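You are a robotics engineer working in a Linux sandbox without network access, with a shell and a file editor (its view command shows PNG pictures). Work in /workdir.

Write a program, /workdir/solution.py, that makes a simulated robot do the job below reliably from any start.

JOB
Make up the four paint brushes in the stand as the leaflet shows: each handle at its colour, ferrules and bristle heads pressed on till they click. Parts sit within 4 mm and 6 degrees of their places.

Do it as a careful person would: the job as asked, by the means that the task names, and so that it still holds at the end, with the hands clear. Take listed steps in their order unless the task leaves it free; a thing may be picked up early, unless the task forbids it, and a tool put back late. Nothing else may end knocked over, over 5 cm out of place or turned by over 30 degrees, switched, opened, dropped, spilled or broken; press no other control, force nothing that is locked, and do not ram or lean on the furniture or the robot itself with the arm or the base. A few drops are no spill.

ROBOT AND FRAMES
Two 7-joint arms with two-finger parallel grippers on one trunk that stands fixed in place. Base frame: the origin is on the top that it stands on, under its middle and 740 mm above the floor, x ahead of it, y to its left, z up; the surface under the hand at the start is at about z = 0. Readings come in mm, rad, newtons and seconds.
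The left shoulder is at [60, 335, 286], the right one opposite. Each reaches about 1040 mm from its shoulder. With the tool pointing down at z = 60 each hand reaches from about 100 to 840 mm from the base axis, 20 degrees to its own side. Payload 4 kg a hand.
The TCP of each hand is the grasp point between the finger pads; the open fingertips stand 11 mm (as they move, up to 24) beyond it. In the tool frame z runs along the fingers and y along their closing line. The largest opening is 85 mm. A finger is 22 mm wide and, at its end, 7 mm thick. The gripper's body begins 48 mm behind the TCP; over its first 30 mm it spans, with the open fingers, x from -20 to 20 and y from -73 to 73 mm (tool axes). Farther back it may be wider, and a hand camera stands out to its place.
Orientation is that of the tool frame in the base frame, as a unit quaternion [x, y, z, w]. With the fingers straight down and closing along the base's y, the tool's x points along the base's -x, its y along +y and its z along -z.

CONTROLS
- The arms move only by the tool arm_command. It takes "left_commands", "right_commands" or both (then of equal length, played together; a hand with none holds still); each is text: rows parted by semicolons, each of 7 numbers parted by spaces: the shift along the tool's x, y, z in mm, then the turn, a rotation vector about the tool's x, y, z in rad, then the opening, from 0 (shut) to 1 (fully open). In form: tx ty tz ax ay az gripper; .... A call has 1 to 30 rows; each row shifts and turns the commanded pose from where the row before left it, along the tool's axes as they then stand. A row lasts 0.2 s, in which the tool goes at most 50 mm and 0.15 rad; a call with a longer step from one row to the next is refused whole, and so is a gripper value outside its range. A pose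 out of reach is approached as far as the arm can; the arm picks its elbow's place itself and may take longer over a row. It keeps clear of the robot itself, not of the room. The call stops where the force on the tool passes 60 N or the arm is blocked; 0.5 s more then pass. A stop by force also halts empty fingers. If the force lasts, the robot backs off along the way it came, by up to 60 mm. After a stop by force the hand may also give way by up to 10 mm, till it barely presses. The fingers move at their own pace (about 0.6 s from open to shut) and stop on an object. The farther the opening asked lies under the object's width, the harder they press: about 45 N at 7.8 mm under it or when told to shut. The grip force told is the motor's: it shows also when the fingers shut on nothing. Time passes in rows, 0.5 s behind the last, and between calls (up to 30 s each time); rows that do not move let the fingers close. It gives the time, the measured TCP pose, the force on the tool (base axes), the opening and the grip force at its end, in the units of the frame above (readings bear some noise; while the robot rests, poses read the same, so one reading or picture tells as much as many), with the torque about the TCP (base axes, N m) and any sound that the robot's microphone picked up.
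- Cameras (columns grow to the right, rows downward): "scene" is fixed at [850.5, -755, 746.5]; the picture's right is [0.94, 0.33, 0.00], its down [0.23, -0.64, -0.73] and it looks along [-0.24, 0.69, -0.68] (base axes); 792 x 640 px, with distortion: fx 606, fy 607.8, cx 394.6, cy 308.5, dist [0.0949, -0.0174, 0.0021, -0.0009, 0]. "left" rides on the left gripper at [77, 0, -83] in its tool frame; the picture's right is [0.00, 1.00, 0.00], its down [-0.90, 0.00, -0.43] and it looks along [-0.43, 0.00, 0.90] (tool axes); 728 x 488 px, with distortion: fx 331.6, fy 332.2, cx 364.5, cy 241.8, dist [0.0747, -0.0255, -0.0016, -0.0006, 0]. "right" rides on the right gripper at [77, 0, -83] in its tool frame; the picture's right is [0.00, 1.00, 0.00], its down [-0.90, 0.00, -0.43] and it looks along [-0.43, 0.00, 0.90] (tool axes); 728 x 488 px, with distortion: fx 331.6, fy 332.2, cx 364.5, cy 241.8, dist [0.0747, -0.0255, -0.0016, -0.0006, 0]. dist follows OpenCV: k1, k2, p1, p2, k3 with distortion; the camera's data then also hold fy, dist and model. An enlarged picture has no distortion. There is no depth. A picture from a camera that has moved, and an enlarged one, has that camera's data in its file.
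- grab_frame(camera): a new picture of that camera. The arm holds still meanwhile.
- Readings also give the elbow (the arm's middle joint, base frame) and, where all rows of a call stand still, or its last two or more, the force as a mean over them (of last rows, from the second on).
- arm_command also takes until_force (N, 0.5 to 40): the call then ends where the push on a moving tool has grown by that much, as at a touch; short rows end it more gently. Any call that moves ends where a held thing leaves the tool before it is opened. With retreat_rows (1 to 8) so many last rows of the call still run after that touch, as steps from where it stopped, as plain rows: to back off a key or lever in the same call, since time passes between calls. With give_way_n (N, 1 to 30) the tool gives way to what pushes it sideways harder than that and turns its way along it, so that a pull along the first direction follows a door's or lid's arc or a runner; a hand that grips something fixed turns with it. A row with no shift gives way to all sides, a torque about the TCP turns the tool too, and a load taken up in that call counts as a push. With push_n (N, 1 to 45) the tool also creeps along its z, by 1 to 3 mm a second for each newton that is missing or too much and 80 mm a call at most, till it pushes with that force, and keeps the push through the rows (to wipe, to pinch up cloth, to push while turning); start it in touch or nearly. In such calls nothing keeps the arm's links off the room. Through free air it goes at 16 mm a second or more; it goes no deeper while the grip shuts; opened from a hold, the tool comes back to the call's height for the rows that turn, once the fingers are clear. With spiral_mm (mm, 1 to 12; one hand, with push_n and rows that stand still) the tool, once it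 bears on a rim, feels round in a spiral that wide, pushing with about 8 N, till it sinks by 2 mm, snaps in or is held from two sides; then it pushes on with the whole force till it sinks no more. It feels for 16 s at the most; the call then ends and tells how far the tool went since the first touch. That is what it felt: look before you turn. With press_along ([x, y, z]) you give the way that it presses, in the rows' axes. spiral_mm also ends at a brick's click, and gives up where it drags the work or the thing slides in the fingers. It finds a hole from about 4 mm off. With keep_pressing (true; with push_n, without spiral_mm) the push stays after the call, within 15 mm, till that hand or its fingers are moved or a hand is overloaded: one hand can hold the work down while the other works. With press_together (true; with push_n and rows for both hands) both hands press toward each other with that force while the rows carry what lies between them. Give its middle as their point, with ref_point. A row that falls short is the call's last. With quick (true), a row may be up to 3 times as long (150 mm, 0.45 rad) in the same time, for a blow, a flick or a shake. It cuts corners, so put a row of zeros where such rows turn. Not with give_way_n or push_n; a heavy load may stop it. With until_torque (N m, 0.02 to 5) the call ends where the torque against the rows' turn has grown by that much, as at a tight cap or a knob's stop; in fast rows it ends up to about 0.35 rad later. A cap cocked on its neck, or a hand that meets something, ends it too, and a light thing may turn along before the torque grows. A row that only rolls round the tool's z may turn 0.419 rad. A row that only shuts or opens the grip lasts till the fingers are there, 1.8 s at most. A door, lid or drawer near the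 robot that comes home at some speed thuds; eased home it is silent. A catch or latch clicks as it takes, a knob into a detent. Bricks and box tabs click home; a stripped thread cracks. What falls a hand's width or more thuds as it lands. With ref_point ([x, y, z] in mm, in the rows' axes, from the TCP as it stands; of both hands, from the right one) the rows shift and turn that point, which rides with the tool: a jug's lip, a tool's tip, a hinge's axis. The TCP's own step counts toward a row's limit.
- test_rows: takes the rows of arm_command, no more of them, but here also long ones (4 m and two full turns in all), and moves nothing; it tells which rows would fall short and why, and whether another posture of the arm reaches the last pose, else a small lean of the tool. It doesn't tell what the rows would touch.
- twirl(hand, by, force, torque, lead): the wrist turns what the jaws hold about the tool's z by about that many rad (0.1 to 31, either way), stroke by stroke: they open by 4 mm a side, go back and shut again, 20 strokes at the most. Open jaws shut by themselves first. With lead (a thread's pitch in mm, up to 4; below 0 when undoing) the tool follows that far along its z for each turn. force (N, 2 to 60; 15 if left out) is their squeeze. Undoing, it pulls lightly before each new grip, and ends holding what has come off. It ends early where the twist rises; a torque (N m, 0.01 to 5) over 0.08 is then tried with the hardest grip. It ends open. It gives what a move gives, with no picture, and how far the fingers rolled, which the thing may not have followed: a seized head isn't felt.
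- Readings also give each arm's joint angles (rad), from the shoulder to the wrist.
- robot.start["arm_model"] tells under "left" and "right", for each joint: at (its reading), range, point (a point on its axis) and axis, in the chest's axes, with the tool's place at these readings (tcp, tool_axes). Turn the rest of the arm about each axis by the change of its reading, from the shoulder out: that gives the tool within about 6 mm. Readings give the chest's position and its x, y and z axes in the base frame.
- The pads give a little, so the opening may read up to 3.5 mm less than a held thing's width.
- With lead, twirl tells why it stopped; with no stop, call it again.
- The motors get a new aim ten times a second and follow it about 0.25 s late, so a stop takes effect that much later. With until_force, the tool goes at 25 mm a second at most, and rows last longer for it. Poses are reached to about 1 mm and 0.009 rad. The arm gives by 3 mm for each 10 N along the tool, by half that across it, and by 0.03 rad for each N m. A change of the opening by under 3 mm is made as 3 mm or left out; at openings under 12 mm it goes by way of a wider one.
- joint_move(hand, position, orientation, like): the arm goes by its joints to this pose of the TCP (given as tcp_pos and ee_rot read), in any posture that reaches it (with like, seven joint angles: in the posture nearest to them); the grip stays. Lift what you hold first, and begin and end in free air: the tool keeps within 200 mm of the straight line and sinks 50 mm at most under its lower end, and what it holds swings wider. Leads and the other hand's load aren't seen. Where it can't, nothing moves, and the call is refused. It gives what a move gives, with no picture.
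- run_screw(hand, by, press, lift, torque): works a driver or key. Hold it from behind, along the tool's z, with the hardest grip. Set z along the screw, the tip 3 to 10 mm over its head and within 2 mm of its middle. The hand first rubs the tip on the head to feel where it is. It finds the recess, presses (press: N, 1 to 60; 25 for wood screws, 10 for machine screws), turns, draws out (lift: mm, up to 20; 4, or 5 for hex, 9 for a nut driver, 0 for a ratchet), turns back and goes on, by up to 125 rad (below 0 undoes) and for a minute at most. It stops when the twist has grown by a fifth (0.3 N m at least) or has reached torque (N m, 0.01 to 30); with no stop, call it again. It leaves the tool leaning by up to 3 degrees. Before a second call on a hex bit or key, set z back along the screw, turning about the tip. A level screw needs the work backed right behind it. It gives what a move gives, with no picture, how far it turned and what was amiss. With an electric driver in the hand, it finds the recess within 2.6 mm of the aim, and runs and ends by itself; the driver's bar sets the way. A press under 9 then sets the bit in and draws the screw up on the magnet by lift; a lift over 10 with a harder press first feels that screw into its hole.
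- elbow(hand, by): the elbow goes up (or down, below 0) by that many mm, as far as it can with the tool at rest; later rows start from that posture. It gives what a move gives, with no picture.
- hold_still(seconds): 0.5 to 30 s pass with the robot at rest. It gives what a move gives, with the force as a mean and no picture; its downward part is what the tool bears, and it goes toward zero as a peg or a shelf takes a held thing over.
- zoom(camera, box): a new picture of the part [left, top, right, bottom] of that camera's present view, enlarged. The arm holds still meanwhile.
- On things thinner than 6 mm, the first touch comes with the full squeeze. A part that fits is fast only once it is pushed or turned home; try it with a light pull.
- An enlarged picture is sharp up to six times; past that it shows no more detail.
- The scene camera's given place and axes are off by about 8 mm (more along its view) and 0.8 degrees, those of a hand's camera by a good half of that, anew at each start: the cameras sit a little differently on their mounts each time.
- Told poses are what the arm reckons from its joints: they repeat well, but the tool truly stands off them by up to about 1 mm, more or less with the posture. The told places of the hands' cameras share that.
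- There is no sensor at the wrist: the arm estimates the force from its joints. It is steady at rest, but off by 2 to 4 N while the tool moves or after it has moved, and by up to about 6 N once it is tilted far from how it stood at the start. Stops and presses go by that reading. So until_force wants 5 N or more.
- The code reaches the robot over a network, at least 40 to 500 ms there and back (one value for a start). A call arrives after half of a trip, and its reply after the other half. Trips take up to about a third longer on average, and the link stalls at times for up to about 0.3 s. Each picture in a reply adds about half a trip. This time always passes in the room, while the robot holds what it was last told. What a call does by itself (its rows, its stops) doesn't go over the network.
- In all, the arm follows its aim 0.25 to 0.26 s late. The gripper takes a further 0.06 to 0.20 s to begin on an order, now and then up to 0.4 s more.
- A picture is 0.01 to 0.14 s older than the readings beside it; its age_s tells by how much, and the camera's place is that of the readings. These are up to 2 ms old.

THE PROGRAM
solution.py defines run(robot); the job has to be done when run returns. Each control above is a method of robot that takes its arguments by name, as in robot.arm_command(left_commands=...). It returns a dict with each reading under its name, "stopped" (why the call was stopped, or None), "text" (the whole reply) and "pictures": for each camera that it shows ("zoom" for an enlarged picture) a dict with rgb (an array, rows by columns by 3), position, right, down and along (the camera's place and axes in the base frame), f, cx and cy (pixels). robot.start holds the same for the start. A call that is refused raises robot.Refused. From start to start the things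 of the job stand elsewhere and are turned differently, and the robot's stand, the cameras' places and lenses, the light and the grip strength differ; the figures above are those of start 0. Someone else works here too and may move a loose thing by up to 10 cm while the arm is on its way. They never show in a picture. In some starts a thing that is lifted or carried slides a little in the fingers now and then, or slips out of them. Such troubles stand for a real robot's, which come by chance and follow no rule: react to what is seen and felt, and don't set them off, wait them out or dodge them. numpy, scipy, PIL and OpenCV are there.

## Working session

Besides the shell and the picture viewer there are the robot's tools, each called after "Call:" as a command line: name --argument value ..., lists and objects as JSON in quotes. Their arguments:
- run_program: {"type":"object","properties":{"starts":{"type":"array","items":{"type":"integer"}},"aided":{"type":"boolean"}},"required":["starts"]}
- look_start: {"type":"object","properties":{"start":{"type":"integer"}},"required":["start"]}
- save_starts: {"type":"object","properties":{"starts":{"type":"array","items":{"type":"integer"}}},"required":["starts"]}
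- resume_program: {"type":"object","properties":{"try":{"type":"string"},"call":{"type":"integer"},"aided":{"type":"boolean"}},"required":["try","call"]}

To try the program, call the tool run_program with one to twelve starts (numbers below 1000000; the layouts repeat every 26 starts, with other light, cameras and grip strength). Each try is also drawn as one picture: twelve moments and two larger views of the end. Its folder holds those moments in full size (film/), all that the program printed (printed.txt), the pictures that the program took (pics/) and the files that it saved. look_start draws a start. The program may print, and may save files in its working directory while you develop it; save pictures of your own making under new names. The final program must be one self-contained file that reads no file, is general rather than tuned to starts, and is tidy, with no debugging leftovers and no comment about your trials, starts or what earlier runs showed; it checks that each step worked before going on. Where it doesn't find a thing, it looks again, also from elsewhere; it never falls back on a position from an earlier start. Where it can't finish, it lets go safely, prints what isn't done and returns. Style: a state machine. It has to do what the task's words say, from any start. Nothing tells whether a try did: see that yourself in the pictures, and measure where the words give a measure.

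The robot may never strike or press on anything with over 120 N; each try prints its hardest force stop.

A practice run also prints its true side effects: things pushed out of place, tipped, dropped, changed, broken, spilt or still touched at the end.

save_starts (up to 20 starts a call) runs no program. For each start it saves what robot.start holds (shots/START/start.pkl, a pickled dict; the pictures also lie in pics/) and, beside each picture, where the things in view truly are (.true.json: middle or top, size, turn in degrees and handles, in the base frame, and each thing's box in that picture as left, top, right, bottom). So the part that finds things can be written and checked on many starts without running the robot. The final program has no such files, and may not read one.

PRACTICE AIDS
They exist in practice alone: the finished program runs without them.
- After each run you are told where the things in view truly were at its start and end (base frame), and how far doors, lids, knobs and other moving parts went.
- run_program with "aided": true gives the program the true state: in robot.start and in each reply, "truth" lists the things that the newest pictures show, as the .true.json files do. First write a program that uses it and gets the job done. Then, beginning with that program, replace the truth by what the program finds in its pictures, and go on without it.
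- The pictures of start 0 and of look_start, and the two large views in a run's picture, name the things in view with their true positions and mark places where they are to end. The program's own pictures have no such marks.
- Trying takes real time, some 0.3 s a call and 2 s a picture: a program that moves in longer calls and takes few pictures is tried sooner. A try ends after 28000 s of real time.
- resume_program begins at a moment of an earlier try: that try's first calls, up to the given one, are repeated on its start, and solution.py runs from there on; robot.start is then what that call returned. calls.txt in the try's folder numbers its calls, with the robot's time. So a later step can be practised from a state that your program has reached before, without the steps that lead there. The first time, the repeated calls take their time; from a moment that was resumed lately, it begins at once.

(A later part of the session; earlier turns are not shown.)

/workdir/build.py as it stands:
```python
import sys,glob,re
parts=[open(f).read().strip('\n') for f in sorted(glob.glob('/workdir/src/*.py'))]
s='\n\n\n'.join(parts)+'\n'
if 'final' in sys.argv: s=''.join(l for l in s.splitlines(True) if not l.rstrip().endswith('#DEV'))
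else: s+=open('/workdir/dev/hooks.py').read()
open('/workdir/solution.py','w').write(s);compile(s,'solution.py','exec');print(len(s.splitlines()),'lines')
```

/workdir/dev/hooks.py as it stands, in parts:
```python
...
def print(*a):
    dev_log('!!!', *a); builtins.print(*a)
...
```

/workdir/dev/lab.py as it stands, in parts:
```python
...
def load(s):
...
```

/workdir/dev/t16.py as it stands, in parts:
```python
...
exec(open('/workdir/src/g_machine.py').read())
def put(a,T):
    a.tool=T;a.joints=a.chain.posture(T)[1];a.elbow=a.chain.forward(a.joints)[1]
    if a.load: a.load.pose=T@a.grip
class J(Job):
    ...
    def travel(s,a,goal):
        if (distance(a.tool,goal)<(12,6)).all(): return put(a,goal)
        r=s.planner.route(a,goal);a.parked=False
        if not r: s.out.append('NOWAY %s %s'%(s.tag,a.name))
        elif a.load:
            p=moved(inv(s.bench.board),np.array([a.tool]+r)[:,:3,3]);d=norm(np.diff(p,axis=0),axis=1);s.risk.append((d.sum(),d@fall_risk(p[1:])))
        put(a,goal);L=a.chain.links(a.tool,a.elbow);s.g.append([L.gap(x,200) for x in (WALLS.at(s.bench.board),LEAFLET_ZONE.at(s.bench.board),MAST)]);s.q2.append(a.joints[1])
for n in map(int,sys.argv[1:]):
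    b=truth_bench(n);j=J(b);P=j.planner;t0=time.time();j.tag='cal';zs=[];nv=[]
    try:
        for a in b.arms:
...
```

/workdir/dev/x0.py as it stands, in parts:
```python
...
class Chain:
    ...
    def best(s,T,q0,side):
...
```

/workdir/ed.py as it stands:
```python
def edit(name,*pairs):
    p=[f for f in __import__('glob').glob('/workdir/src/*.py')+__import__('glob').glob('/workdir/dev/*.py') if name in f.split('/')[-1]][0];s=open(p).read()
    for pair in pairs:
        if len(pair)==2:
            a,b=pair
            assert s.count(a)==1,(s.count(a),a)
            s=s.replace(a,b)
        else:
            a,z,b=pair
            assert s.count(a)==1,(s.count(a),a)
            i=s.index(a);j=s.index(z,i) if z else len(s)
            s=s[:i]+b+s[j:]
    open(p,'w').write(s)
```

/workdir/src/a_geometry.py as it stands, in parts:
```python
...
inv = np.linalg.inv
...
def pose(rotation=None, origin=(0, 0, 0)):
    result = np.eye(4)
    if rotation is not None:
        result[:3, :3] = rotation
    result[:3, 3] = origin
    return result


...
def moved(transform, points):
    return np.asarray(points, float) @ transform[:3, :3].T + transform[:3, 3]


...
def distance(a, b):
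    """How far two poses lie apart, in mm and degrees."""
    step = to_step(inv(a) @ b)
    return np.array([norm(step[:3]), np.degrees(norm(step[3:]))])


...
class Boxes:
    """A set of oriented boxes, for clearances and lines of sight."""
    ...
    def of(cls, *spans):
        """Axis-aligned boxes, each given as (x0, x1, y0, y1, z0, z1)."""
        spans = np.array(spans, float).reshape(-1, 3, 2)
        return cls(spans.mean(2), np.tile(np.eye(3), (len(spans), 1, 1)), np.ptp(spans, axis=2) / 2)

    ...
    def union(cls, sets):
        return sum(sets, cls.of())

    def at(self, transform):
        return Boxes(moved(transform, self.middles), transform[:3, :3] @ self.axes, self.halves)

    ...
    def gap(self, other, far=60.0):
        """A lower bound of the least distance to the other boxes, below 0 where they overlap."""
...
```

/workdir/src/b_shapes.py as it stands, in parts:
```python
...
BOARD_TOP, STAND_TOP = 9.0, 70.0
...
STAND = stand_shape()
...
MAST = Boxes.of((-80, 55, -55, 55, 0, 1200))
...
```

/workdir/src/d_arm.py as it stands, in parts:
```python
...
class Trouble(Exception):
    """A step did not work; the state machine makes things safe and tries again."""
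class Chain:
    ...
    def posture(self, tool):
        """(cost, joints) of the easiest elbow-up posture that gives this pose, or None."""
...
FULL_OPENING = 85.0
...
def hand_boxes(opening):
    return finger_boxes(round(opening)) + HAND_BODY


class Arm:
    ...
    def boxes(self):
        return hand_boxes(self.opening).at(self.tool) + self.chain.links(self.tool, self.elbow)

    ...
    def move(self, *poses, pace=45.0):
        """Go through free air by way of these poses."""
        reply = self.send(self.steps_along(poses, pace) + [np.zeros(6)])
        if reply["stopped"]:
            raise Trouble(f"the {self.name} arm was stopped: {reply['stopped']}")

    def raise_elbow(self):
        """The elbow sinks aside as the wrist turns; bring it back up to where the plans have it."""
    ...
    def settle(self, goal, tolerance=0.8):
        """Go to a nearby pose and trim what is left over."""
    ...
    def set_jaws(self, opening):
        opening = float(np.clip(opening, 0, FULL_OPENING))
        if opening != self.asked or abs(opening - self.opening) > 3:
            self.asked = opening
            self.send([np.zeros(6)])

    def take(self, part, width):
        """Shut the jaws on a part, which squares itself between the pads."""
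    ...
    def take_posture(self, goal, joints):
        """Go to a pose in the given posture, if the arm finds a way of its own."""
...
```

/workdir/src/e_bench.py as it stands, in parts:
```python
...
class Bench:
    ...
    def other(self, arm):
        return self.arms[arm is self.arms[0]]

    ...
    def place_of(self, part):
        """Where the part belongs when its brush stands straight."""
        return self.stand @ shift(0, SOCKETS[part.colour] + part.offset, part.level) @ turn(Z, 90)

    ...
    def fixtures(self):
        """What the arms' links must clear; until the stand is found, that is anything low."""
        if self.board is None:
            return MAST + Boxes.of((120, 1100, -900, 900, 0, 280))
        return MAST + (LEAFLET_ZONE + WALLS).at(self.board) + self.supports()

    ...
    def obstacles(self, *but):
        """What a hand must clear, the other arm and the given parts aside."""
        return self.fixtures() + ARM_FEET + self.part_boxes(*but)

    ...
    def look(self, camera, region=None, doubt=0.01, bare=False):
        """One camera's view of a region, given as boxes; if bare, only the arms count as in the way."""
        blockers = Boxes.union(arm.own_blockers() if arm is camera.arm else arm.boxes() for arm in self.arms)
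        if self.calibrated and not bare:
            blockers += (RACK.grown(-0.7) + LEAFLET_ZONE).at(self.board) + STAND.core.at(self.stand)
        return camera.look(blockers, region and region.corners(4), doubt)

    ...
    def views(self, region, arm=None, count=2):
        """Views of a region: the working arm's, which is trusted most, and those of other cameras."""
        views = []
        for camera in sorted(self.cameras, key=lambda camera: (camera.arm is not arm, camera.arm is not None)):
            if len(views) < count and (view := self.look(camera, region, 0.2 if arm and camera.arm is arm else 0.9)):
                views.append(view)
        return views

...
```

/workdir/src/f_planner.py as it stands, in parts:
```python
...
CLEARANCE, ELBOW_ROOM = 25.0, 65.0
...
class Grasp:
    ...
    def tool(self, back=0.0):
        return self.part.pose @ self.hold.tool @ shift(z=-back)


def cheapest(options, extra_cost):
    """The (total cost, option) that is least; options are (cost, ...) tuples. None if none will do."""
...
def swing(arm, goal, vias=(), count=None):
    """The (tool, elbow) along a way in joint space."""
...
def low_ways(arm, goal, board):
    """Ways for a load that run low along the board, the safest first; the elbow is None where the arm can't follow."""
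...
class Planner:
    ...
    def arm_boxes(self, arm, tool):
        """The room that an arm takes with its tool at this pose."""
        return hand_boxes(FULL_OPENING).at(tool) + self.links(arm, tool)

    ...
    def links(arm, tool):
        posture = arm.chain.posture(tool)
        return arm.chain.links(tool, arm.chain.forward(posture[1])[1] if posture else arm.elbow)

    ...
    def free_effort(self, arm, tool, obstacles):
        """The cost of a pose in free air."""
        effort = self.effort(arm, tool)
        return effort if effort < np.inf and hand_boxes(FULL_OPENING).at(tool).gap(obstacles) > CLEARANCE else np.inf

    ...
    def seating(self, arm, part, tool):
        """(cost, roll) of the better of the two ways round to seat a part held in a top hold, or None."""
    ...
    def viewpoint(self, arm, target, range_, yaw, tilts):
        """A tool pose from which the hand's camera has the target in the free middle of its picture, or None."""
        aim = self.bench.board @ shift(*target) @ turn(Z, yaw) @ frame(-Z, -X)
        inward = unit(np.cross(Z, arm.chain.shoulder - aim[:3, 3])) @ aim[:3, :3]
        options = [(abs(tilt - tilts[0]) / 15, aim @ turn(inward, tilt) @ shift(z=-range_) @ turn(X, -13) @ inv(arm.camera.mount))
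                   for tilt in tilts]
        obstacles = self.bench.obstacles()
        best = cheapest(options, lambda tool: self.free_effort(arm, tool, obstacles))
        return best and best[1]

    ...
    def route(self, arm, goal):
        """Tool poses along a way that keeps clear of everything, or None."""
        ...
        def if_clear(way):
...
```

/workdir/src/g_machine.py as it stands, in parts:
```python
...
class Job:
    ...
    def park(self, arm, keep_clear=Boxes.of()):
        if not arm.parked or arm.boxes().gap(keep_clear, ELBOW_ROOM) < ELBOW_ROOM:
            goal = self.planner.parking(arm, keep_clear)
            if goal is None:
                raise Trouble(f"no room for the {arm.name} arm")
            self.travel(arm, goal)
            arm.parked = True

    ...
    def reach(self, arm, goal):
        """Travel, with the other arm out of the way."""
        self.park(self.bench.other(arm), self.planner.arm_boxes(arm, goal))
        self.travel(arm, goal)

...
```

```bash
cd /workdir && python - <<'E'
from ed import edit
edit('t16',("""        if not r: s.out.append('NOWAY %s %s'%(s.tag,a.name))""",
"""        if not r:
            s.out.append('NOWAY %s %s'%(s.tag,a.name));b=s.bench;o=b.other(a)
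            if os.environ.get('V'):
                print(a.joints,a.chain.posture(goal),'other',o.tool[:3,3],o.joints)
                for T,el in swing(a,goal,count=9):
                    H=(hand_boxes(a.opening)+(a.load.shape.body.at(a.grip) if a.load else Boxes.of())).at(T);L=a.chain.links(T,el)
                    print(moved(inv(b.board),T[:3,3]),'hand %d other %d | links %d mast %d other %d'%(H.gap(b.obstacles(a.load)),H.gap(o.boxes()),L.gap(b.fixtures()),L.gap(MAST),L.gap(o.boxes())))"""),
("def put(","import os\ndef put("))
E
export OMP_NUM_THREADS=1; (V=1 python dev/t16.py 4 > o1.txt 2>&1 &  V=1 python -m cProfile -s cumtime dev/t16.py 7 > o2.txt 2>&1; wait); cat o1.txt; head -50 o2.txt | cut -c1-150
```

```text
[ 2.17 -0.6   1.22  1.66  0.56  1.69  2.2 ] (np.float64(0.035208038164501236), array([ 0.49,  0.23,  0.  ,  1.88, -0.09,  0.82,  0.35])) other [ 292.68 -214.75  386.66] [ 0.16 -0.32  0.    1.91 -0.26  1.33 -2.25]
[-199.83   67.88  367.9 ] hand 60 other 60 | links 58 mast 60 other 60
[-195.03   47.66  393.74] hand 60 other 60 | links 14 mast 60 other 60
[-183.05   25.2   407.35] hand 60 other 60 | links -6 mast 60 other 60
[-164.      4.46  406.48] hand 60 other 60 | links -5 mast 60 other 60
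[-139.91  -10.86  390.77] hand 60 other 60 | links 17 mast 60 other 60
[-114.16  -18.51  361.78] hand 60 other 60 | links 56 mast 60 other 60
[-90.35 -18.22 322.68] hand 60 other 60 | links 60 mast 60 other 60
[-71.13 -11.42 277.78] hand 60 other 60 | links 60 mast 60 other 60
[-57.41  -0.33 231.84] hand 60 other 60 | links 60 mast 60 other 60
4 | 64s | yaw -45 | [6, 6] | len 9011 risk 4.58 | gaps | [88. 53. 62.] | q2 -0.52 | [105, 105, 105, 105, 105, 105, 105, 65, 65] | NOWAY cal left
[ 0.97  0.59 -0.31  1.97  1.5   0.47  0.31] (np.float64(0.1606362383552164), array([ 0.82,  0.38,  0.  ,  1.54,  0.  ,  1.22, -1.61])) other [ 292.65 
[  74.38 -242.24  127.43] hand 28 other 60 | links 60 mast 60 other 60
[  85.01 -187.75  148.9 ] hand 8 other 48 | links 60 mast 60 other 56
[  80.98 -140.54  167.25] hand -4 other 60 | links 60 mast 60 other 48
[  66.18 -104.64  182.33] hand -4 other 60 | links 60 mast 60 other 56
[ 45.15 -82.51 194.93] hand 4 other 60 | links 60 mast 60 other 60
[ 22.41 -74.92 206.73] hand -5 other 60 | links 60 mast 60 other 60
[  1.77 -81.05 220.03] hand -8 other 60 | links 60 mast 60 other 60
[-14.09 -98.77 237.41] hand 8 other 60 | links 60 mast 60 other 60
[ -24.   -125.    261.42] hand 34 other 60 | links 60 mast 60 other 60
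7 | 109s | yaw -45 | [6, 6] | len 7900 risk 4.52 | gaps | [88. 53. 62.] | q2 -0.55 | [150, 105, 105, 105, 105, 105, 105, 65, 105] | NOWAY hover double
         125906520 function calls (125852631 primitive calls) in 110.018 seconds

   Ordered by: cumulative time

   ncalls  tottime  percall  cumtime  percall filename:lineno(function)
    542/1    0.015    0.000  110.032  110.032 {built-in method builtins.exec}
        1    0.011    0.011  110.032  110.032 t16.py:1(<module>)
15520/374    0.094    0.000   79.365    0.212 f_planner:31(cheapest)
       35    0.007    0.000   59.815    1.709 f_planner:215(grasp)
     1704    0.030    0.000   58.009    0.034 f_planner:219(effort)
     1040    0.173    0.000   53.470    0.051 f_planner:190(takeovers)
    14269    0.062    0.000   34.475    0.002 f_planner:179(seating)
   132469   11.275    0.000   31.926    0.000 a_geometry:132(gap)
    19099    0.177    0.000   30.326    0.002 f_planner:160(effort)
   627553   11.439    0.000   30.166    0.000 numeric.py:1556(cross)
       82    0.009    0.000   26.882    0.328 t16.py:9(travel)
       82    0.004    0.000   26.689    0.325 f_planner:332(route)
       49    0.001    0.000   25.982    0.530 <string>:89(reach)
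1837/1836    0.010    0.000   24.818    0.014 {built-in method builtins.next}
     1689    0.156    0.000   24.804    0.015 f_planner:349(if_clear)
    24547    0.220    0.000   22.145    0.001 f_planner:183(effort)
    66736    5.082    0.000   21.720    0.000 d_arm:48(posture)
        9    0.029    0.003   21.090    2.343 f_planner:242(meeting)
     6737    0.144    0.000   20.071    0.003 f_planner:258(effort)
   536163    0.901    0.000   17.928    0.000 a_geometry:122(__add__)
    32669    0.680    0.000   17.449    0.001 d_arm:40(links)
  1616450   12.284    0.000   17.050    0.000 _index_tricks_impl.py:344(__getitem__)
  1882659    4.458    0.000   16.814    0.000 numeric.py:1482(moveaxis)
    16857    0.111    0.000   16.584    0.001 f_planner:339(clearance)
    15564    0.050    0.000   15.337    0.001 f_planner:155(links)
   117599    0.534    0.000   13.193    0.000 a_geometry:58(frame)
    14442    0.046    0.000   11.807    0.001 e_bench:47(obstacles)
  1139564    4.130    0.000   10.547    0.000 _linalg.py:2623(norm)
  3765353    6.598    0.000   10.375    0.000 numeric.py:1420(normalize_axis_tuple)
    21083    0.030    0.000    8.998    0.000 a_geometry:112(union)
    33043    0.153    0.000    8.112    0.000 {built-in method builtins.sum}
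    14442    0.025    0.000    7.608    0.001 e_bench:44(part_boxes)
  1860843    7.284    0.000    7.284    0.000 {method 'reduce' of 'numpy.ufunc' objects}
     2516    0.494    0.000    6.958    0.003 f_planner:43(holds_at)
```

```bash
cd /workdir && python - <<'E'
from ed import edit
edit('t16',("""                for T,el in swing(a,goal,count=9):
""","""                for T,el in list(list(low_ways(a,goal,b.board))[-1])[::4]:
                    if el is None: print('none');break
"""))
E
V=1 python dev/t16.py 7
```

```text
[ 0.97  0.59 -0.31  1.97  1.5   0.47  0.31] (np.float64(0.1606362383552164), array([ 0.82,  0.38,  0.  ,  1.54,  0.  ,  1.22, -1.61])) other [ 292.65 -215.19  386.37] [ 0.16 -0.32  0.    1.91 -0.26  1.33 -2.25]
[  74.38 -242.24  127.43] hand 28 other 60 | links 60 mast 60 other 60
[  84.12 -242.24  168.55] hand 43 other 37 | links 52 mast 52 other 40
[  93.86 -242.24  209.68] hand 60 other -2 | links 44 mast 44 other 25
[ 103.61 -242.24  250.8 ] hand 60 other -12 | links 41 mast 41 other 16
[ 113.35 -242.24  291.93] hand 60 other -32 | links 41 mast 41 other 3
[ 120.   -228.83  320.  ] hand 60 other -39 | links 50 mast 50 other -6
[ 120.   -186.56  320.  ] hand 60 other -13 | links 60 mast 60 other -9
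[ 120.  -144.3  320. ] hand 60 other 37 | links 60 mast 60 other 19
[  97.04 -125.    320.  ] hand 60 other 56 | links 60 mast 60 other 41
[  54.78 -125.    320.  ] hand 60 other 60 | links 60 mast 60 other 60
[  12.51 -125.    320.  ] hand 60 other 60 | links 60 mast 60 other 60
[ -24.   -125.    314.25] hand 60 other 60 | links 60 mast 60 other 60
[ -24.   -125.    271.99] hand 43 other 60 | links 60 mast 60 other 60
7 | 65s | yaw -45 | [6, 6] | len 7900 risk 4.52 | gaps | [88. 53. 62.] | q2 -0.55 | [150, 105, 105, 105, 105, 105, 105, 65, 105] | NOWAY hover double ferrule left
```

```bash
cd /workdir && sed -i 's/np\.cross(/cross(/g' src/*.py && python - <<'E'
from ed import edit
edit('a_geometry',
("""def turn_onto(a, b):""",
'''def cross(a, b):
    """As numpy's, but quick on small arrays."""
    a, b, next_axes, last_axes = np.asarray(a), np.asarray(b), (1, 2, 0), (2, 0, 1)
    return a.take(next_axes, -1) * b.take(last_axes, -1) - a.take(last_axes, -1) * b.take(next_axes, -1)


def turn_onto(a, b):'''),
("""        return Boxes(np.r_[self.middles, other.middles], np.r_[self.axes, other.axes],
                     np.r_[self.halves, other.halves])""",
"""        return Boxes(np.concatenate([self.middles, other.middles]), np.concatenate([self.axes, other.axes]),
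                     np.concatenate([self.halves, other.halves]))"""))
edit('d_arm',
('''class Chain:''','''class NoWay(Trouble):
    """An arm cannot get to a pose; it has not moved."""


class Chain:'''))
edit('f_planner',
("""    def arm_boxes(self, arm, tool):""","""    @staticmethod
    def links""",""),
("""    def seating(self, arm, part, tool):
        \"\"\"(cost, roll) of the better of the two ways round to seat a part held in a top hold, or None.\"\"\"
        place, obstacles = self.bench.place_of(part), self.bench.obstacles(part)
""","""    def seating(self, arm, part, tool):
        \"\"\"(cost, roll) of the better of the two ways round to seat a part held in a top hold, or None.\"\"\"
        place, obstacles = self.bench.place_of(part), self.bench.obstacles(part)
"""),
("(boxes := self.arm_boxes(arm, tool)).gap(keep_clear + other) < CLEARANCE:\n                return np.inf\n",
 "XX:\n                return np.inf\n"),
("""            if cost == np.inf or XX:
                return np.inf
""","""            boxes = hand_boxes(FULL_OPENING).at(tool) + self.links(arm, tool)
            if cost == np.inf or boxes.gap(keep_clear + other) < CLEARANCE:
                return np.inf
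"""),
("""        best = cheapest(options, lambda tool: self.free_effort(arm, tool, obstacles))
        return best and best[1]""",
"""        best = cheapest(options, lambda tool: self.free_effort(arm, tool, obstacles))
        return best[1] if best and best[0] < 3.5 else None"""),
("""        def if_clear(way):""","""        def if_clear(way, wanted):"""),
("needed = min(CLEARANCE, *gaps","needed = min(wanted, *gaps"),
("""        ways = itertools.chain(low_ways""",None,
"""        for wanted in (CLEARANCE, CLEARANCE / 2):
            for way in itertools.chain(low_ways(arm, goal, bench.board) if arm.load else (), joint_ways(arm, goal)):
                if tools := if_clear(way, wanted):
                    return tools
        raise NoWay(f"no clear way for the {arm.name} arm")
"""),
('''"""Tool poses along a way that keeps clear of everything, or None."""''','''"""Tool poses along a way that keeps clear of everything."""'''),
("""    stops = [arm.joints, *vias, chain.posture(goal)[1]]
""","""    if not (posture := chain.posture(goal)):
        raise NoWay(f"a pose is out of the {arm.name} arm's reach")
    stops = [arm.joints, *vias, posture[1]]
"""),
("""def joint_ways(arm, goal):""",'''def swept(arm, goal):
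    """The room that an arm takes on its straight way to a pose."""
    return Boxes.union(hand_boxes(FULL_OPENING).at(tool) + arm.chain.links(tool, elbow)
                       for tool, elbow in itertools.islice(swing(arm, goal, count=6), 1, None))


def joint_ways(arm, goal):'''))
edit('g_machine',
("""        posture = arm.chain.posture(goal)
        tools = posture""","""    def park(self""",
"""        tools, joints = self.planner.route(arm, goal), arm.chain.posture(goal)[1]
        arm.parked = False
        for stretch in np.array_split(tools, 1 + int(abs(joints[6] - arm.joints[6]) / 1.5)):
            arm.move(*stretch, pace=32.0 if arm.load else 45.0)
            arm.raise_elbow()
        if (distance(arm.tool, goal) > (8, 3)).any() and not arm.take_posture(goal, joints):
            raise Trouble(f"the {arm.name} arm fell short")

"""),
("""raise Trouble(f"no room for the {arm.name} arm")""","""raise NoWay(f"no room for the {arm.name} arm")"""),
("""self.planner.arm_boxes(arm, goal))
        self.travel(arm, goal)
""","""swept(arm, goal))
        self.travel(arm, goal)

    def visit(self, arm, *view):
        \"\"\"Bring a hand's camera to a viewpoint, if it can get there.\"\"\"
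        tool = self.planner.viewpoint(arm, *view)
        if tool is None:
            return False
        arm.set_jaws(FULL_OPENING)
        try:
            self.reach(arm, tool)
        except NoWay:
            return False
        arm.settle(tool, 1.5)
        return True
"""),
("""                tool = self.planner.viewpoint(arm, STAND_TOP""","""                    view = bench.look(arm.camera, STAND.body""",
"""                if self.visit(arm, STAND_TOP * Z, range_, yaw, (tilt, tilt + 10, tilt - 10)):
"""),
("""            tool = self.planner.viewpoint(arm, target""","""                views.append(bench.look(arm.camera, bench.patch""",
"""            if self.visit(arm, target, range_, yaw * arm.side, (0, 8, 16, 24, 32, -8, -16)):
"""))
edit('t16',("""        r=s.planner.route(a,goal);a.parked=False""","""        try: r=s.planner.route(a,goal)
        except NoWay: r=None
        a.parked=False;s.n+=1"""),("s.q2=[]","s.q2=[];s.n=0"),("nv,'len","nv,j.n,'len"))
E
export OMP_NUM_THREADS=1; (timeout 570 python dev/t16.py $(seq 0 2 25) > o1.txt 2>&1 &  timeout 570 python dev/t16.py $(seq 1 2 25) > o2.txt 2>&1; wait); sort -n o1.txt o2.txt | sed 's/, / /g'
```

```text
0 | 76s | yaw 0 | [6 6] | 78 | len 7182 risk 4.71 | gaps | [103.  30.  89.] | q2 -0.09 | [105 105 105 150 105 65 105 65 65]
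1 | 34s | yaw 0 | [6 6] | 70 | len 6391 risk 4.41 | gaps | [ 98.  33. 128.] | q2 0.12 | [105 105 105 105 65 65 65 65] | SHIFT narrow ferrule
2 | 45s | yaw 45 | [6 6] | 84 | len 9197 risk 4.61 | gaps | [91. 61. 42.] | q2 -0.31 | [150 105 105 105 65 65 65 65 65] | double ferrule 5.5
3 | 81s | yaw 0 | [6 6] | 82 | len 7035 risk 4.46 | gaps | [103.  39.  89.] | q2 -0.09 | [105 105 105 150 65 105 65 65 65 105]
4 | 47s | yaw -45 | [6 6] | 83 | len 9011 risk 4.58 | gaps | [88. 53. 62.] | q2 -0.52 | [105 105 105 105 105 105 105 65 65]
5 | 95s | yaw 0 | [6 6] | 82 | len 7148 risk 4.38 | gaps | [103.  33.  89.] | q2 -0.09 | [105 105 105 150 105 65 65 65 65 65]
6 | 34s | yaw 45 | [6 6] | 81 | len 8361 risk 4.83 | gaps | [51. 63. 50.] | q2 -0.31 | [105 105 105 150 65 65 105 105 65]
7 | 49s | yaw -45 | [6 6] | 81 | len 8258 risk 4.52 | gaps | [88. 53. 62.] | q2 -0.32 | [150 105 105 105 105 105 105 65 105]
8 | 47s | yaw -45 | [6 6] | 83 | len 8159 risk 4.60 | gaps | [88. 52. 62.] | q2 -0.32 | [105 105 105 105 105 105 105 105 65 65]
9 | 61s | yaw -45 | [6 6] | 83 | len 8559 risk 4.95 | gaps | [88. 52. 62.] | q2 -0.55 | [105 105 105 105 105 105 105 105 105]
10 | 30s | yaw 45 | [6 6] | 82 | len 8106 risk 4.90 | gaps | [51. 59. 50.] | q2 -0.31 | [105 105 105 150 65 65 65 65 65]
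11 | 69s | yaw -45 | [6 6] | 84 | len 8774 risk 4.16 | gaps | [88. 53. 62.] | q2 -0.32 | [105 105 105 105 105 105 65 65 105 105]
12 | 99s | yaw 0 | [6 6] | 82 | len 7000 risk 4.47 | gaps | [102.  38.  86.] | q2 -0.09 | [105 105 105 150 105 65 65 65 65 65]
13 | 75s | yaw 0 | [6 6] | 78 | len 7087 risk 4.67 | gaps | [102.  43.  86.] | q2 -0.09 | [105 105 105 150 105 65 65 65 65]
14 | 69s | yaw -45 | [6 6] | 83 | len 8797 risk 4.38 | gaps | [88. 53. 62.] | q2 -0.55 | [105 105 105 105 105 105 105 105 105]
15 | 59s | yaw -45 | [6 6] | 79 | len 7719 risk 4.49 | gaps | [88. 53. 62.] | q2 -0.32 | [105 105 105 105 105 105 105 105 105]
16 | 26s | yaw 45 | [6 6] | 78 | len 7758 risk 5.14 | gaps | [51. 65. 50.] | q2 -0.31 | [105 105 105 150 65 65 105 65]
18 | 69s | yaw 0 | [6 6] | 82 | len 7174 risk 4.32 | gaps | [102.  42.  89.] | q2 -0.09 | [105 105 105 150 65 105 65 65 65 65]
```

```bash
cd /workdir && python build.py
```

```text
2144 lines
```

Call:
run_program --starts '[17,18,19,20,21,22,23,24,25,2]' --aided true

```text
start 17: the program ran to its end; ended at 990 s after 554 calls; force stops 0; side effects: none; picture: runs/015_start17/film.png
truly, at the start (base frame, mm): blue brush handle middle [482.0, -375.0, 17.0], turned 90.0 degrees; orange brush handle middle [482.0, -270.0, 17.0], turned 90.0 degrees; yellow brush handle middle [481.0, 240.0, 17.0], turned 90.0 degrees; red brush handle middle [481.0, 330.0, 17.0], turned 90.0 degrees; double tin ferrule middle [693.0, -439.0, 18.0], turned 158.0 degrees; twin bristle head middle [687.0, 13.0, 15.0], turned 27.0 degrees; twin bristle head middle [706.0, 97.0, 13.0], turned 77.0 degrees; wide tin ferrule middle [633.0, -265.0, 26.0], turned 90.0 degrees; wide bristle head middle [633.0, 176.0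, 44.0], turned 90.0 degrees; medium tin ferrule middle [694.0, -215.0, 18.0], turned 141.0 degrees; medium bristle head middle [633.0, 262.0, 44.0], turned 90.0 degrees; narrow tin ferrule middle [562.0, -154.0, 18.0], turned 87.0 degrees; narrow bristle head middle [633.0, 330.0, 44.0], turned 90.0 degrees; brush leaflet middle [226.0, 23.0, 133.0], turned 89.0 degrees; brush stand middle [483.0, -15.0, 40.0], turned 90.0 degrees; brush job board middle [533.0, -15.0, 9.0], turned 90.0 degrees
truly, at the end (base frame, mm): blue brush handle middle [483.0, -140.0, 102.0], turned -90.0 degrees; orange brush handle middle [484.0, -40.0, 102.0], turned -90.0 degrees; yellow brush handle middle [483.0, 45.0, 102.0], turned -90.0 degrees; red brush handle middle [483.0, 113.0, 102.0], turned -90.0 degrees; double tin ferrule middle [483.0, -140.0, 185.0], turned 90.0 degrees; twin bristle head middle [483.0, -120.0, 218.0], turned 90.0 degrees; twin bristle head middle [483.0, -159.0, 218.0], turned 89.0 degrees; wide tin ferrule middle [484.0, -40.0, 185.0], turned 90.0 degrees; wide bristle head middle [484.0, -40.0, 218.0], turned 90.0 degrees; medium tin ferrule middle [483.0, 45.0, 185.0], turned 90.0 degrees; medium bristle head middle [483.0, 45.0, 218.0], turned 90.0 degrees; narrow tin ferrule middle [483.0, 113.0, 185.0], turned 90.0 degrees; narrow bristle head middle [483.0, 113.0, 218.0], turned -91.0 degrees; brush leaflet middle [226.0, 23.0, 133.0], turned 89.0 degrees
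INSERT: the wide ferrule came down on the rim
All four brushes are made up.

start 18: the program ran to its end; ended at 1090 s after 532 calls; force stops 0; side effects: none; picture: runs/015_start18/film.png
truly, at the start (base frame, mm): blue brush handle middle [482.0, -375.0, 17.0], turned 90.0 degrees; orange brush handle middle [482.0, -270.0, 17.0], turned 90.0 degrees; yellow brush handle middle [481.0, 240.0, 17.0], turned 90.0 degrees; red brush handle middle [481.0, 330.0, 17.0], turned 90.0 degrees; double tin ferrule middle [604.0, -370.0, 18.0], turned -70.0 degrees; twin bristle head middle [681.0, 76.0, 15.0], turned 30.0 degrees; twin bristle head middle [685.0, 137.0, 15.0], turned -93.0 degrees; wide tin ferrule middle [615.0, -243.0, 18.0], turned -33.0 degrees; wide bristle head middle [633.0, 176.0, 44.0], turned 90.0 degrees; medium tin ferrule middle [588.0, -189.0, 18.0], turned -163.0 degrees; medium bristle head middle [633.0, 262.0, 44.0], turned 90.0 degrees; narrow tin ferrule middle [640.0, -128.0, 18.0], turned 78.0 degrees; narrow bristle head middle [633.0, 330.0, 44.0], turned 90.0 degrees; brush stand middle [483.0, -15.0, 40.0], turned 90.0 degrees; brush job board middle [533.0, -15.0, 9.0], turned 90.0 degrees; brush leaflet middle [191.0, -23.0, 133.0], turned 90.0 degrees
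truly, at the end (base frame, mm): blue brush handle middle [483.0, -140.0, 102.0], turned -90.0 degrees; orange brush handle middle [483.0, -40.0, 102.0], turned -90.0 degrees; yellow brush handle middle [483.0, 46.0, 102.0], turned -90.0 degrees; red brush handle middle [483.0, 113.0, 102.0], turned -90.0 degrees; double tin ferrule middle [483.0, -140.0, 185.0], turned 90.0 degrees; twin bristle head middle [483.0, -159.0, 218.0], turned 90.0 degrees; twin bristle head middle [483.0, -120.0, 218.0], turned 90.0 degrees; wide tin ferrule middle [483.0, -40.0, 185.0], turned 90.0 degrees; wide bristle head middle [483.0, -40.0, 218.0], turned 90.0 degrees; medium tin ferrule middle [483.0, 46.0, 185.0], turned 90.0 degrees; medium bristle head middle [483.0, 46.0, 218.0], turned 90.0 degrees; narrow tin ferrule middle [483.0, 113.0, 185.0], turned 90.0 degrees; narrow bristle head middle [483.0, 113.0, 218.0], turned 90.0 degrees
All four brushes are made up.

start 19: the program ran to its end; ended at 1056 s after 538 calls; force stops 0; side effects: none; picture: runs/015_start19/film.png
truly, at the start (base frame, mm): blue brush handle middle [712.0, -243.0, 17.0], turned 135.0 degrees; orange brush handle middle [637.0, -169.0, 17.0], turned 135.0 degrees; yellow brush handle middle [277.0, 192.0, 17.0], turned 135.0 degrees; red brush handle middle [213.0, 256.0, 17.0], turned 135.0 degrees; double tin ferrule middle [855.0, -186.0, 18.0], turned -22.0 degrees; twin bristle head middle [526.0, 189.0, 44.0], turned -45.0 degrees; twin bristle head middle [515.0, 240.0, 15.0], turned 50.0 degrees; wide tin ferrule middle [757.0, -64.0, 18.0], turned 79.0 degrees; wide bristle head middle [429.0, 254.0, 44.0], turned 135.0 degrees; medium tin ferrule middle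 [664.0, -28.0, 18.0], turned 56.0 degrees; medium bristle head middle [368.0, 315.0, 44.0], turned 135.0 degrees; narrow tin ferrule middle [655.0, 40.0, 18.0], turned -91.0 degrees; narrow bristle head middle [321.0, 362.0, 44.0], turned 135.0 degrees; brush job board middle [494.0, 48.0, 9.0], turned 135.0 degrees; brush stand middle [458.0, 13.0, 40.0], turned 135.0 degrees; brush leaflet middle [274.0, -167.0, 133.0], turned 133.0 degrees
truly, at the end (base frame, mm): blue brush handle middle [546.0, -76.0, 102.0], turned -45.0 degrees; orange brush handle middle [476.0, -5.0, 102.0], turned -45.0 degrees; yellow brush handle middle [415.0, 55.0, 102.0], turned -45.0 degrees; red brush handle middle [368.0, 103.0, 102.0], turned -45.0 degrees; double tin ferrule middle [546.0, -76.0, 185.0], turned 135.0 degrees; twin bristle head middle [532.0, -62.0, 218.0], turned -45.0 degrees; twin bristle head middle [560.0, -89.0, 218.0], turned 135.0 degrees; wide tin ferrule middle [476.0, -5.0, 185.0], turned 135.0 degrees; wide bristle head middle [476.0, -5.0, 218.0], turned 136.0 degrees; medium tin ferrule middle [415.0, 55.0, 185.0], turned 135.0 degrees; medium bristle head middle [415.0, 55.0, 218.0], turned 135.0 degrees; narrow tin ferrule middle [368.0, 103.0, 185.0], turned 135.0 degrees; narrow bristle head middle [368.0, 103.0, 218.0], turned 135.0 degrees; brush leaflet middle [274.0, -167.0, 133.0], turned 133.0 degrees
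All four brushes are made up.

start 20: the program ran to its end; ended at 1042 s after 571 calls; force stops 0; side effects: none; picture: runs/015_start20/film.png
truly, at the start (base frame, mm): blue brush handle middle [217.0, -181.0, 17.0], turned 45.0 degrees; orange brush handle middle [291.0, -107.0, 17.0], turned 45.0 degrees; yellow brush handle middle [652.0, 253.0, 17.0], turned 45.0 degrees; red brush handle middle [715.0, 317.0, 17.0], turned 45.0 degrees; double tin ferrule middle [293.0, -335.0, 18.0], turned 161.0 degrees; twin bristle head middle [646.0, -31.0, 15.0], turned 127.0 degrees; twin bristle head middle [730.0, 48.0, 15.0], turned 111.0 degrees; wide tin ferrule middle [425.0, -227.0, 18.0], turned -74.0 degrees; wide bristle head middle [713.0, 101.0, 44.0], turned 45.0 degrees; medium tin ferrule middle [469.0, -144.0, 26.0], turned 45.0 degrees; medium bristle head middle [774.0, 162.0, 44.0], turned 45.0 degrees; narrow tin ferrule middle [559.0, -67.0, 18.0], turned 86.0 degrees; narrow bristle head middle [822.0, 209.0, 44.0], turned 45.0 degrees; brush stand middle [472.0, 72.0, 40.0], turned 45.0 degrees; brush leaflet middle [235.0, 170.0, 133.0], turned 46.0 degrees; brush job board middle [508.0, 37.0, 9.0], turned 45.0 degrees
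truly, at the end (base frame, mm): blue brush handle middle [384.0, -16.0, 102.0], turned -135.0 degrees; orange brush handle middle [455.0, 54.0, 102.0], turned -135.0 degrees; yellow brush handle middle [515.0, 115.0, 102.0], turned -135.0 degrees; red brush handle middle [563.0, 162.0, 102.0], turned -135.0 degrees; double tin ferrule middle [384.0, -16.0, 185.0], turned -135.0 degrees; twin bristle head middle [398.0, -3.0, 218.0], turned 45.0 degrees; twin bristle head middle [370.0, -30.0, 218.0], turned 45.0 degrees; wide tin ferrule middle [455.0, 54.0, 185.0], turned 45.0 degrees; wide bristle head middle [455.0, 54.0, 218.0], turned 45.0 degrees; medium tin ferrule middle [515.0, 115.0, 185.0], turned 45.0 degrees; medium bristle head middle [515.0, 115.0, 218.0], turned -135.0 degrees; narrow tin ferrule middle [563.0, 162.0, 185.0], turned 45.0 degrees; narrow bristle head middle [563.0, 162.0, 218.0], turned 46.0 degrees; brush leaflet middle [235.0, 170.0, 133.0], turned 46.0 degrees; brush stand middle [472.0, 72.0, 40.0], turned 45.0 degrees
All four brushes are made up.

start 21: the program ran to its end; ended at 1000 s after 564 calls; force stops 0; side effects: none; picture: runs/015_start21/film.png
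truly, at the start (base frame, mm): blue brush handle middle [482.0, -375.0, 17.0], turned 90.0 degrees; orange brush handle middle [482.0, -270.0, 17.0], turned 90.0 degrees; yellow brush handle middle [481.0, 240.0, 17.0], turned 90.0 degrees; red brush handle middle [481.0, 330.0, 17.0], turned 90.0 degrees; double tin ferrule middle [620.0, -436.0, 18.0], turned -95.0 degrees; twin bristle head middle [703.0, 67.0, 13.0], turned 3.0 degrees; twin bristle head middle [690.0, 140.0, 15.0], turned 174.0 degrees; wide tin ferrule middle [647.0, -252.0, 18.0], turned 140.0 degrees; wide bristle head middle [633.0, 176.0, 44.0], turned 90.0 degrees; medium tin ferrule middle [611.0, -150.0, 18.0], turned 85.0 degrees; medium bristle head middle [633.0, 262.0, 44.0], turned 90.0 degrees; narrow tin ferrule middle [649.0, -53.0, 18.0], turned -126.0 degrees; narrow bristle head middle [633.0, 330.0, 44.0], turned 90.0 degrees; brush stand middle [483.0, -15.0, 40.0], turned 90.0 degrees; brush leaflet middle [213.0, -3.0, 133.0], turned 87.0 degrees; brush job board middle [533.0, -15.0, 9.0], turned 90.0 degrees
truly, at the end (base frame, mm): blue brush handle middle [483.0, -140.0, 102.0], turned -90.0 degrees; orange brush handle middle [483.0, -39.0, 102.0], turned -90.0 degrees; yellow brush handle middle [483.0, 46.0, 102.0], turned -90.0 degrees; red brush handle middle [483.0, 113.0, 102.0], turned -90.0 degrees; double tin ferrule middle [483.0, -140.0, 185.0], turned 90.0 degrees; twin bristle head middle [483.0, -160.0, 217.0], turned 91.0 degrees; twin bristle head middle [483.0, -121.0, 218.0], turned 90.0 degrees; wide tin ferrule middle [483.0, -39.0, 185.0], turned 90.0 degrees; wide bristle head middle [483.0, -39.0, 218.0], turned 90.0 degrees; medium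 tin ferrule middle [483.0, 46.0, 185.0], turned 90.0 degrees; medium bristle head middle [483.0, 46.0, 218.0], turned 90.0 degrees; narrow tin ferrule middle [483.0, 113.0, 185.0], turned 90.0 degrees; narrow bristle head middle [483.0, 113.0, 218.0], turned 90.0 degrees; brush leaflet middle [213.0, -3.0, 133.0], turned 87.0 degrees
All four brushes are made up.

start 22: the program ran to its end; ended at 996 s after 555 calls; force stops 0; side effects: none; picture: runs/015_start22/film.png
truly, at the start (base frame, mm): blue brush handle middle [482.0, -375.0, 17.0], turned 90.0 degrees; orange brush handle middle [482.0, -270.0, 17.0], turned 90.0 degrees; yellow brush handle middle [481.0, 240.0, 17.0], turned 90.0 degrees; red brush handle middle [481.0, 330.0, 17.0], turned 90.0 degrees; double tin ferrule middle [622.0, -394.0, 18.0], turned -17.0 degrees; twin bristle head middle [693.0, 72.0, 15.0], turned 125.0 degrees; twin bristle head middle [710.0, 143.0, 13.0], turned -109.0 degrees; wide tin ferrule middle [616.0, -264.0, 18.0], turned 12.0 degrees; wide bristle head middle [633.0, 176.0, 44.0], turned 90.0 degrees; medium tin ferrule middle [667.0, -208.0, 18.0], turned -2.0 degrees; medium bristle head middle [633.0, 262.0, 44.0], turned 90.0 degrees; narrow tin ferrule middle [595.0, -135.0, 18.0], turned 168.0 degrees; narrow bristle head middle [633.0, 330.0, 44.0], turned 90.0 degrees; brush stand middle [483.0, -15.0, 40.0], turned 90.0 degrees; brush leaflet middle [225.0, 31.0, 133.0], turned 87.0 degrees; brush job board middle [533.0, -15.0, 9.0], turned 90.0 degrees
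truly, at the end (base frame, mm): blue brush handle middle [483.0, -140.0, 102.0], turned -90.0 degrees; orange brush handle middle [483.0, -40.0, 102.0], turned -91.0 degrees; yellow brush handle middle [483.0, 45.0, 102.0], turned -90.0 degrees; red brush handle middle [483.0, 113.0, 102.0], turned -90.0 degrees; double tin ferrule middle [483.0, -140.0, 185.0], turned 90.0 degrees; twin bristle head middle [483.0, -120.0, 218.0], turned 90.0 degrees; twin bristle head middle [483.0, -159.0, 218.0], turned 90.0 degrees; wide tin ferrule middle [483.0, -40.0, 185.0], turned 90.0 degrees; wide bristle head middle [483.0, -40.0, 218.0], turned 90.0 degrees; medium tin ferrule middle [483.0, 45.0, 185.0], turned 90.0 degrees; medium bristle head middle [483.0, 45.0, 218.0], turned 90.0 degrees; narrow tin ferrule middle [483.0, 113.0, 185.0], turned 90.0 degrees; narrow bristle head middle [483.0, 113.0, 218.0], turned 90.0 degrees; brush leaflet middle [225.0, 31.0, 133.0], turned 87.0 degrees
All four brushes are made up.

start 23: the program ran to its end; ended at 1086 s after 581 calls; force stops 0; side effects: none; picture: runs/015_start23/film.png
truly, at the start (base frame, mm): blue brush handle middle [482.0, -375.0, 17.0], turned 90.0 degrees; orange brush handle middle [482.0, -270.0, 17.0], turned 90.0 degrees; yellow brush handle middle [481.0, 240.0, 17.0], turned 90.0 degrees; red brush handle middle [481.0, 330.0, 17.0], turned 90.0 degrees; double tin ferrule middle [682.0, -366.0, 18.0], turned -142.0 degrees; twin bristle head middle [693.0, 35.0, 15.0], turned -81.0 degrees; twin bristle head middle [676.0, 94.0, 15.0], turned -6.0 degrees; wide tin ferrule middle [619.0, -272.0, 18.0], turned 155.0 degrees; wide bristle head middle [633.0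, 176.0, 44.0], turned 90.0 degrees; medium tin ferrule middle [672.0, -189.0, 18.0], turned -134.0 degrees; medium bristle head middle [633.0, 262.0, 44.0], turned 90.0 degrees; narrow tin ferrule middle [623.0, -39.0, 18.0], turned 176.0 degrees; narrow bristle head middle [633.0, 330.0, 44.0], turned 90.0 degrees; brush leaflet middle [218.0, -9.0, 133.0], turned 89.0 degrees; brush stand middle [483.0, -15.0, 40.0], turned 90.0 degrees; brush job board middle [533.0, -15.0, 9.0], turned 90.0 degrees
truly, at the end (base frame, mm): blue brush handle middle [483.0, -140.0, 102.0], turned -90.0 degrees; orange brush handle middle [483.0, -40.0, 102.0], turned -91.0 degrees; yellow brush handle middle [483.0, 46.0, 102.0], turned -90.0 degrees; red brush handle middle [483.0, 113.0, 102.0], turned -91.0 degrees; double tin ferrule middle [483.0, -140.0, 185.0], turned 90.0 degrees; twin bristle head middle [483.0, -120.0, 217.0], turned 90.0 degrees; twin bristle head middle [483.0, -159.0, 218.0], turned -90.0 degrees; wide tin ferrule middle [483.0, -40.0, 185.0], turned 89.0 degrees; wide bristle head middle [483.0, -40.0, 218.0], turned 90.0 degrees; medium tin ferrule middle [483.0, 46.0, 185.0], turned 90.0 degrees; medium bristle head middle [483.0, 46.0, 218.0], turned 90.0 degrees; narrow tin ferrule middle [483.0, 113.0, 185.0], turned 90.0 degrees; narrow bristle head middle [483.0, 113.0, 218.0], turned 90.0 degrees; brush leaflet middle [218.0, -9.0, 133.0], turned 89.0 degrees
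ALIGN: the second twin head slipped out of the right hand
All four brushes are made up.

start 24: the program ran to its end; ended at 1021 s after 546 calls; force stops 0; side effects: none; picture: runs/015_start24/film.png
truly, at the start (base frame, mm): blue brush handle middle [482.0, -375.0, 17.0], turned 90.0 degrees; orange brush handle middle [482.0, -270.0, 17.0], turned 90.0 degrees; yellow brush handle middle [482.0, 240.0, 17.0], turned 90.0 degrees; red brush handle middle [482.0, 330.0, 17.0], turned 90.0 degrees; double tin ferrule middle [663.0, -381.0, 18.0], turned 70.0 degrees; twin bristle head middle [676.0, 73.0, 15.0], turned 4.0 degrees; twin bristle head middle [572.0, 116.0, 15.0], turned -52.0 degrees; wide tin ferrule middle [631.0, -293.0, 18.0], turned -86.0 degrees; wide bristle head middle [633.0, 176.0, 44.0], turned 90.0 degrees; medium tin ferrule middle [645.0, -197.0, 18.0], turned 89.0 degrees; medium bristle head middle [633.0, 262.0, 44.0], turned 90.0 degrees; narrow tin ferrule middle [673.0, -131.0, 18.0], turned -53.0 degrees; narrow bristle head middle [633.0, 329.0, 44.0], turned 90.0 degrees; brush leaflet middle [201.0, 38.0, 133.0], turned 88.0 degrees; brush stand middle [483.0, -15.0, 40.0], turned 90.0 degrees; brush job board middle [533.0, -15.0, 9.0], turned 90.0 degrees
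truly, at the end (base frame, mm): blue brush handle middle [483.0, -140.0, 102.0], turned -90.0 degrees; orange brush handle middle [483.0, -40.0, 102.0], turned -90.0 degrees; yellow brush handle middle [483.0, 45.0, 102.0], turned -90.0 degrees; red brush handle middle [483.0, 113.0, 102.0], turned -90.0 degrees; double tin ferrule middle [483.0, -140.0, 185.0], turned 90.0 degrees; twin bristle head middle [483.0, -120.0, 218.0], turned 90.0 degrees; twin bristle head middle [483.0, -159.0, 218.0], turned 90.0 degrees; wide tin ferrule middle [483.0, -40.0, 185.0], turned 90.0 degrees; wide bristle head middle [483.0, -40.0, 218.0], turned 90.0 degrees; medium tin ferrule middle [483.0, 45.0, 185.0], turned 90.0 degrees; medium bristle head middle [483.0, 45.0, 218.0], turned 90.0 degrees; narrow tin ferrule middle [483.0, 113.0, 185.0], turned 91.0 degrees; narrow bristle head middle [483.0, 113.0, 218.0], turned -89.0 degrees; brush leaflet middle [201.0, 38.0, 133.0], turned 88.0 degrees
All four brushes are made up.

start 25: the program ran to its end; ended at 1200 s after 651 calls; force stops 0; side effects: none; picture: runs/015_start25/film.png
truly, at the start (base frame, mm): blue brush handle middle [676.0, -278.0, 17.0], turned 135.0 degrees; orange brush handle middle [602.0, -204.0, 17.0], turned 135.0 degrees; yellow brush handle middle [241.0, 157.0, 17.0], turned 135.0 degrees; red brush handle middle [178.0, 220.0, 17.0], turned 135.0 degrees; double tin ferrule middle [867.0, -202.0, 16.0], turned -33.0 degrees; twin bristle head middle [509.0, 165.0, 15.0], turned -140.0 degrees; twin bristle head middle [425.0, 137.0, 15.0], turned 44.0 degrees; wide tin ferrule middle [717.0, -66.0, 18.0], turned -37.0 degrees; wide bristle head middle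 [394.0, 218.0, 44.0], turned 135.0 degrees; medium tin ferrule middle [639.0, -26.0, 26.0], turned 135.0 degrees; medium bristle head middle [333.0, 279.0, 44.0], turned 135.0 degrees; narrow tin ferrule middle [585.0, -56.0, 18.0], turned 163.0 degrees; narrow bristle head middle [285.0, 327.0, 44.0], turned 135.0 degrees; brush stand middle [423.0, -23.0, 40.0], turned 135.0 degrees; brush leaflet middle [251.0, -215.0, 133.0], turned 136.0 degrees; brush job board middle [458.0, 13.0, 9.0], turned 135.0 degrees
truly, at the end (base frame, mm): blue brush handle middle [511.0, -111.0, 102.0], turned -45.0 degrees; orange brush handle middle [440.0, -40.0, 102.0], turned -45.0 degrees; yellow brush handle middle [380.0, 20.0, 102.0], turned -45.0 degrees; red brush handle middle [332.0, 68.0, 102.0], turned -45.0 degrees; double tin ferrule middle [511.0, -111.0, 185.0], turned 135.0 degrees; twin bristle head middle [497.0, -98.0, 218.0], turned 135.0 degrees; twin bristle head middle [525.0, -125.0, 217.0], turned 135.0 degrees; wide tin ferrule middle [440.0, -40.0, 185.0], turned 135.0 degrees; wide bristle head middle [440.0, -40.0, 218.0], turned 135.0 degrees; medium tin ferrule middle [380.0, 20.0, 185.0], turned 135.0 degrees; medium bristle head middle [380.0, 20.0, 218.0], turned 135.0 degrees; narrow tin ferrule middle [332.0, 68.0, 185.0], turned 135.0 degrees; narrow bristle head middle [332.0, 68.0, 218.0], turned 135.0 degrees; brush leaflet middle [251.0, -215.0, 133.0], turned 136.0 degrees; brush stand middle [423.0, -23.0, 40.0], turned 135.0 degrees
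PICK: the right hand met something 6 mm short of the blue handle
HAND_OVER: the blue handle slipped out of the right hand
ALIGN: the wide ferrule slipped out of the left hand
PICK: the wide ferrule slipped out of the right hand
PICK: the first twin head slipped out of the right hand
All four brushes are made up.

start 2: the program ran to its end; ended at 1032 s after 591 calls; force stops 0; side effects: none; picture: runs/015_start2/film.png
truly, at the start (base frame, mm): blue brush handle middle [676.0, -278.0, 17.0], turned 135.0 degrees; orange brush handle middle [602.0, -204.0, 17.0], turned 135.0 degrees; yellow brush handle middle [241.0, 157.0, 17.0], turned 135.0 degrees; red brush handle middle [178.0, 220.0, 17.0], turned 135.0 degrees; double tin ferrule middle [843.0, -150.0, 18.0], turned -63.0 degrees; twin bristle head middle [497.0, 115.0, 44.0], turned 135.0 degrees; twin bristle head middle [363.0, 143.0, 15.0], turned -143.0 degrees; wide tin ferrule middle [664.0, -80.0, 18.0], turned -150.0 degrees; wide bristle head middle [394.0, 218.0, 44.0], turned 135.0 degrees; medium tin ferrule middle [596.0, -62.0, 18.0], turned 89.0 degrees; medium bristle head middle [333.0, 279.0, 44.0], turned 135.0 degrees; narrow tin ferrule middle [653.0, 47.0, 18.0], turned 157.0 degrees; narrow bristle head middle [285.0, 327.0, 44.0], turned 135.0 degrees; brush leaflet middle [278.0, -220.0, 133.0], turned 133.0 degrees; brush stand middle [423.0, -23.0, 40.0], turned 135.0 degrees; brush job board middle [458.0, 13.0, 9.0], turned 135.0 degrees
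truly, at the end (base frame, mm): blue brush handle middle [511.0, -111.0, 102.0], turned -45.0 degrees; orange brush handle middle [440.0, -40.0, 102.0], turned -45.0 degrees; yellow brush handle middle [380.0, 20.0, 102.0], turned -45.0 degrees; red brush handle middle [332.0, 68.0, 102.0], turned -45.0 degrees; double tin ferrule middle [511.0, -111.0, 185.0], turned 135.0 degrees; twin bristle head middle [498.0, -97.0, 218.0], turned 135.0 degrees; twin bristle head middle [525.0, -125.0, 217.0], turned 135.0 degrees; wide tin ferrule middle [440.0, -40.0, 185.0], turned 135.0 degrees; wide bristle head middle [440.0, -40.0, 218.0], turned 135.0 degrees; medium tin ferrule middle [380.0, 20.0, 185.0], turned 135.0 degrees; medium bristle head middle [380.0, 20.0, 218.0], turned 136.0 degrees; narrow tin ferrule middle [332.0, 68.0, 185.0], turned 136.0 degrees; narrow bristle head middle [332.0, 68.0, 218.0], turned 135.0 degrees; brush leaflet middle [278.0, -220.0, 133.0], turned 133.0 degrees; brush stand middle [423.0, -23.0, 40.0], turned 135.0 degrees
PICK: the right hand shut to 0 mm on the red handle, not 27
INSERT: the second twin head came down on the rim
All four brushes are made up.
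```

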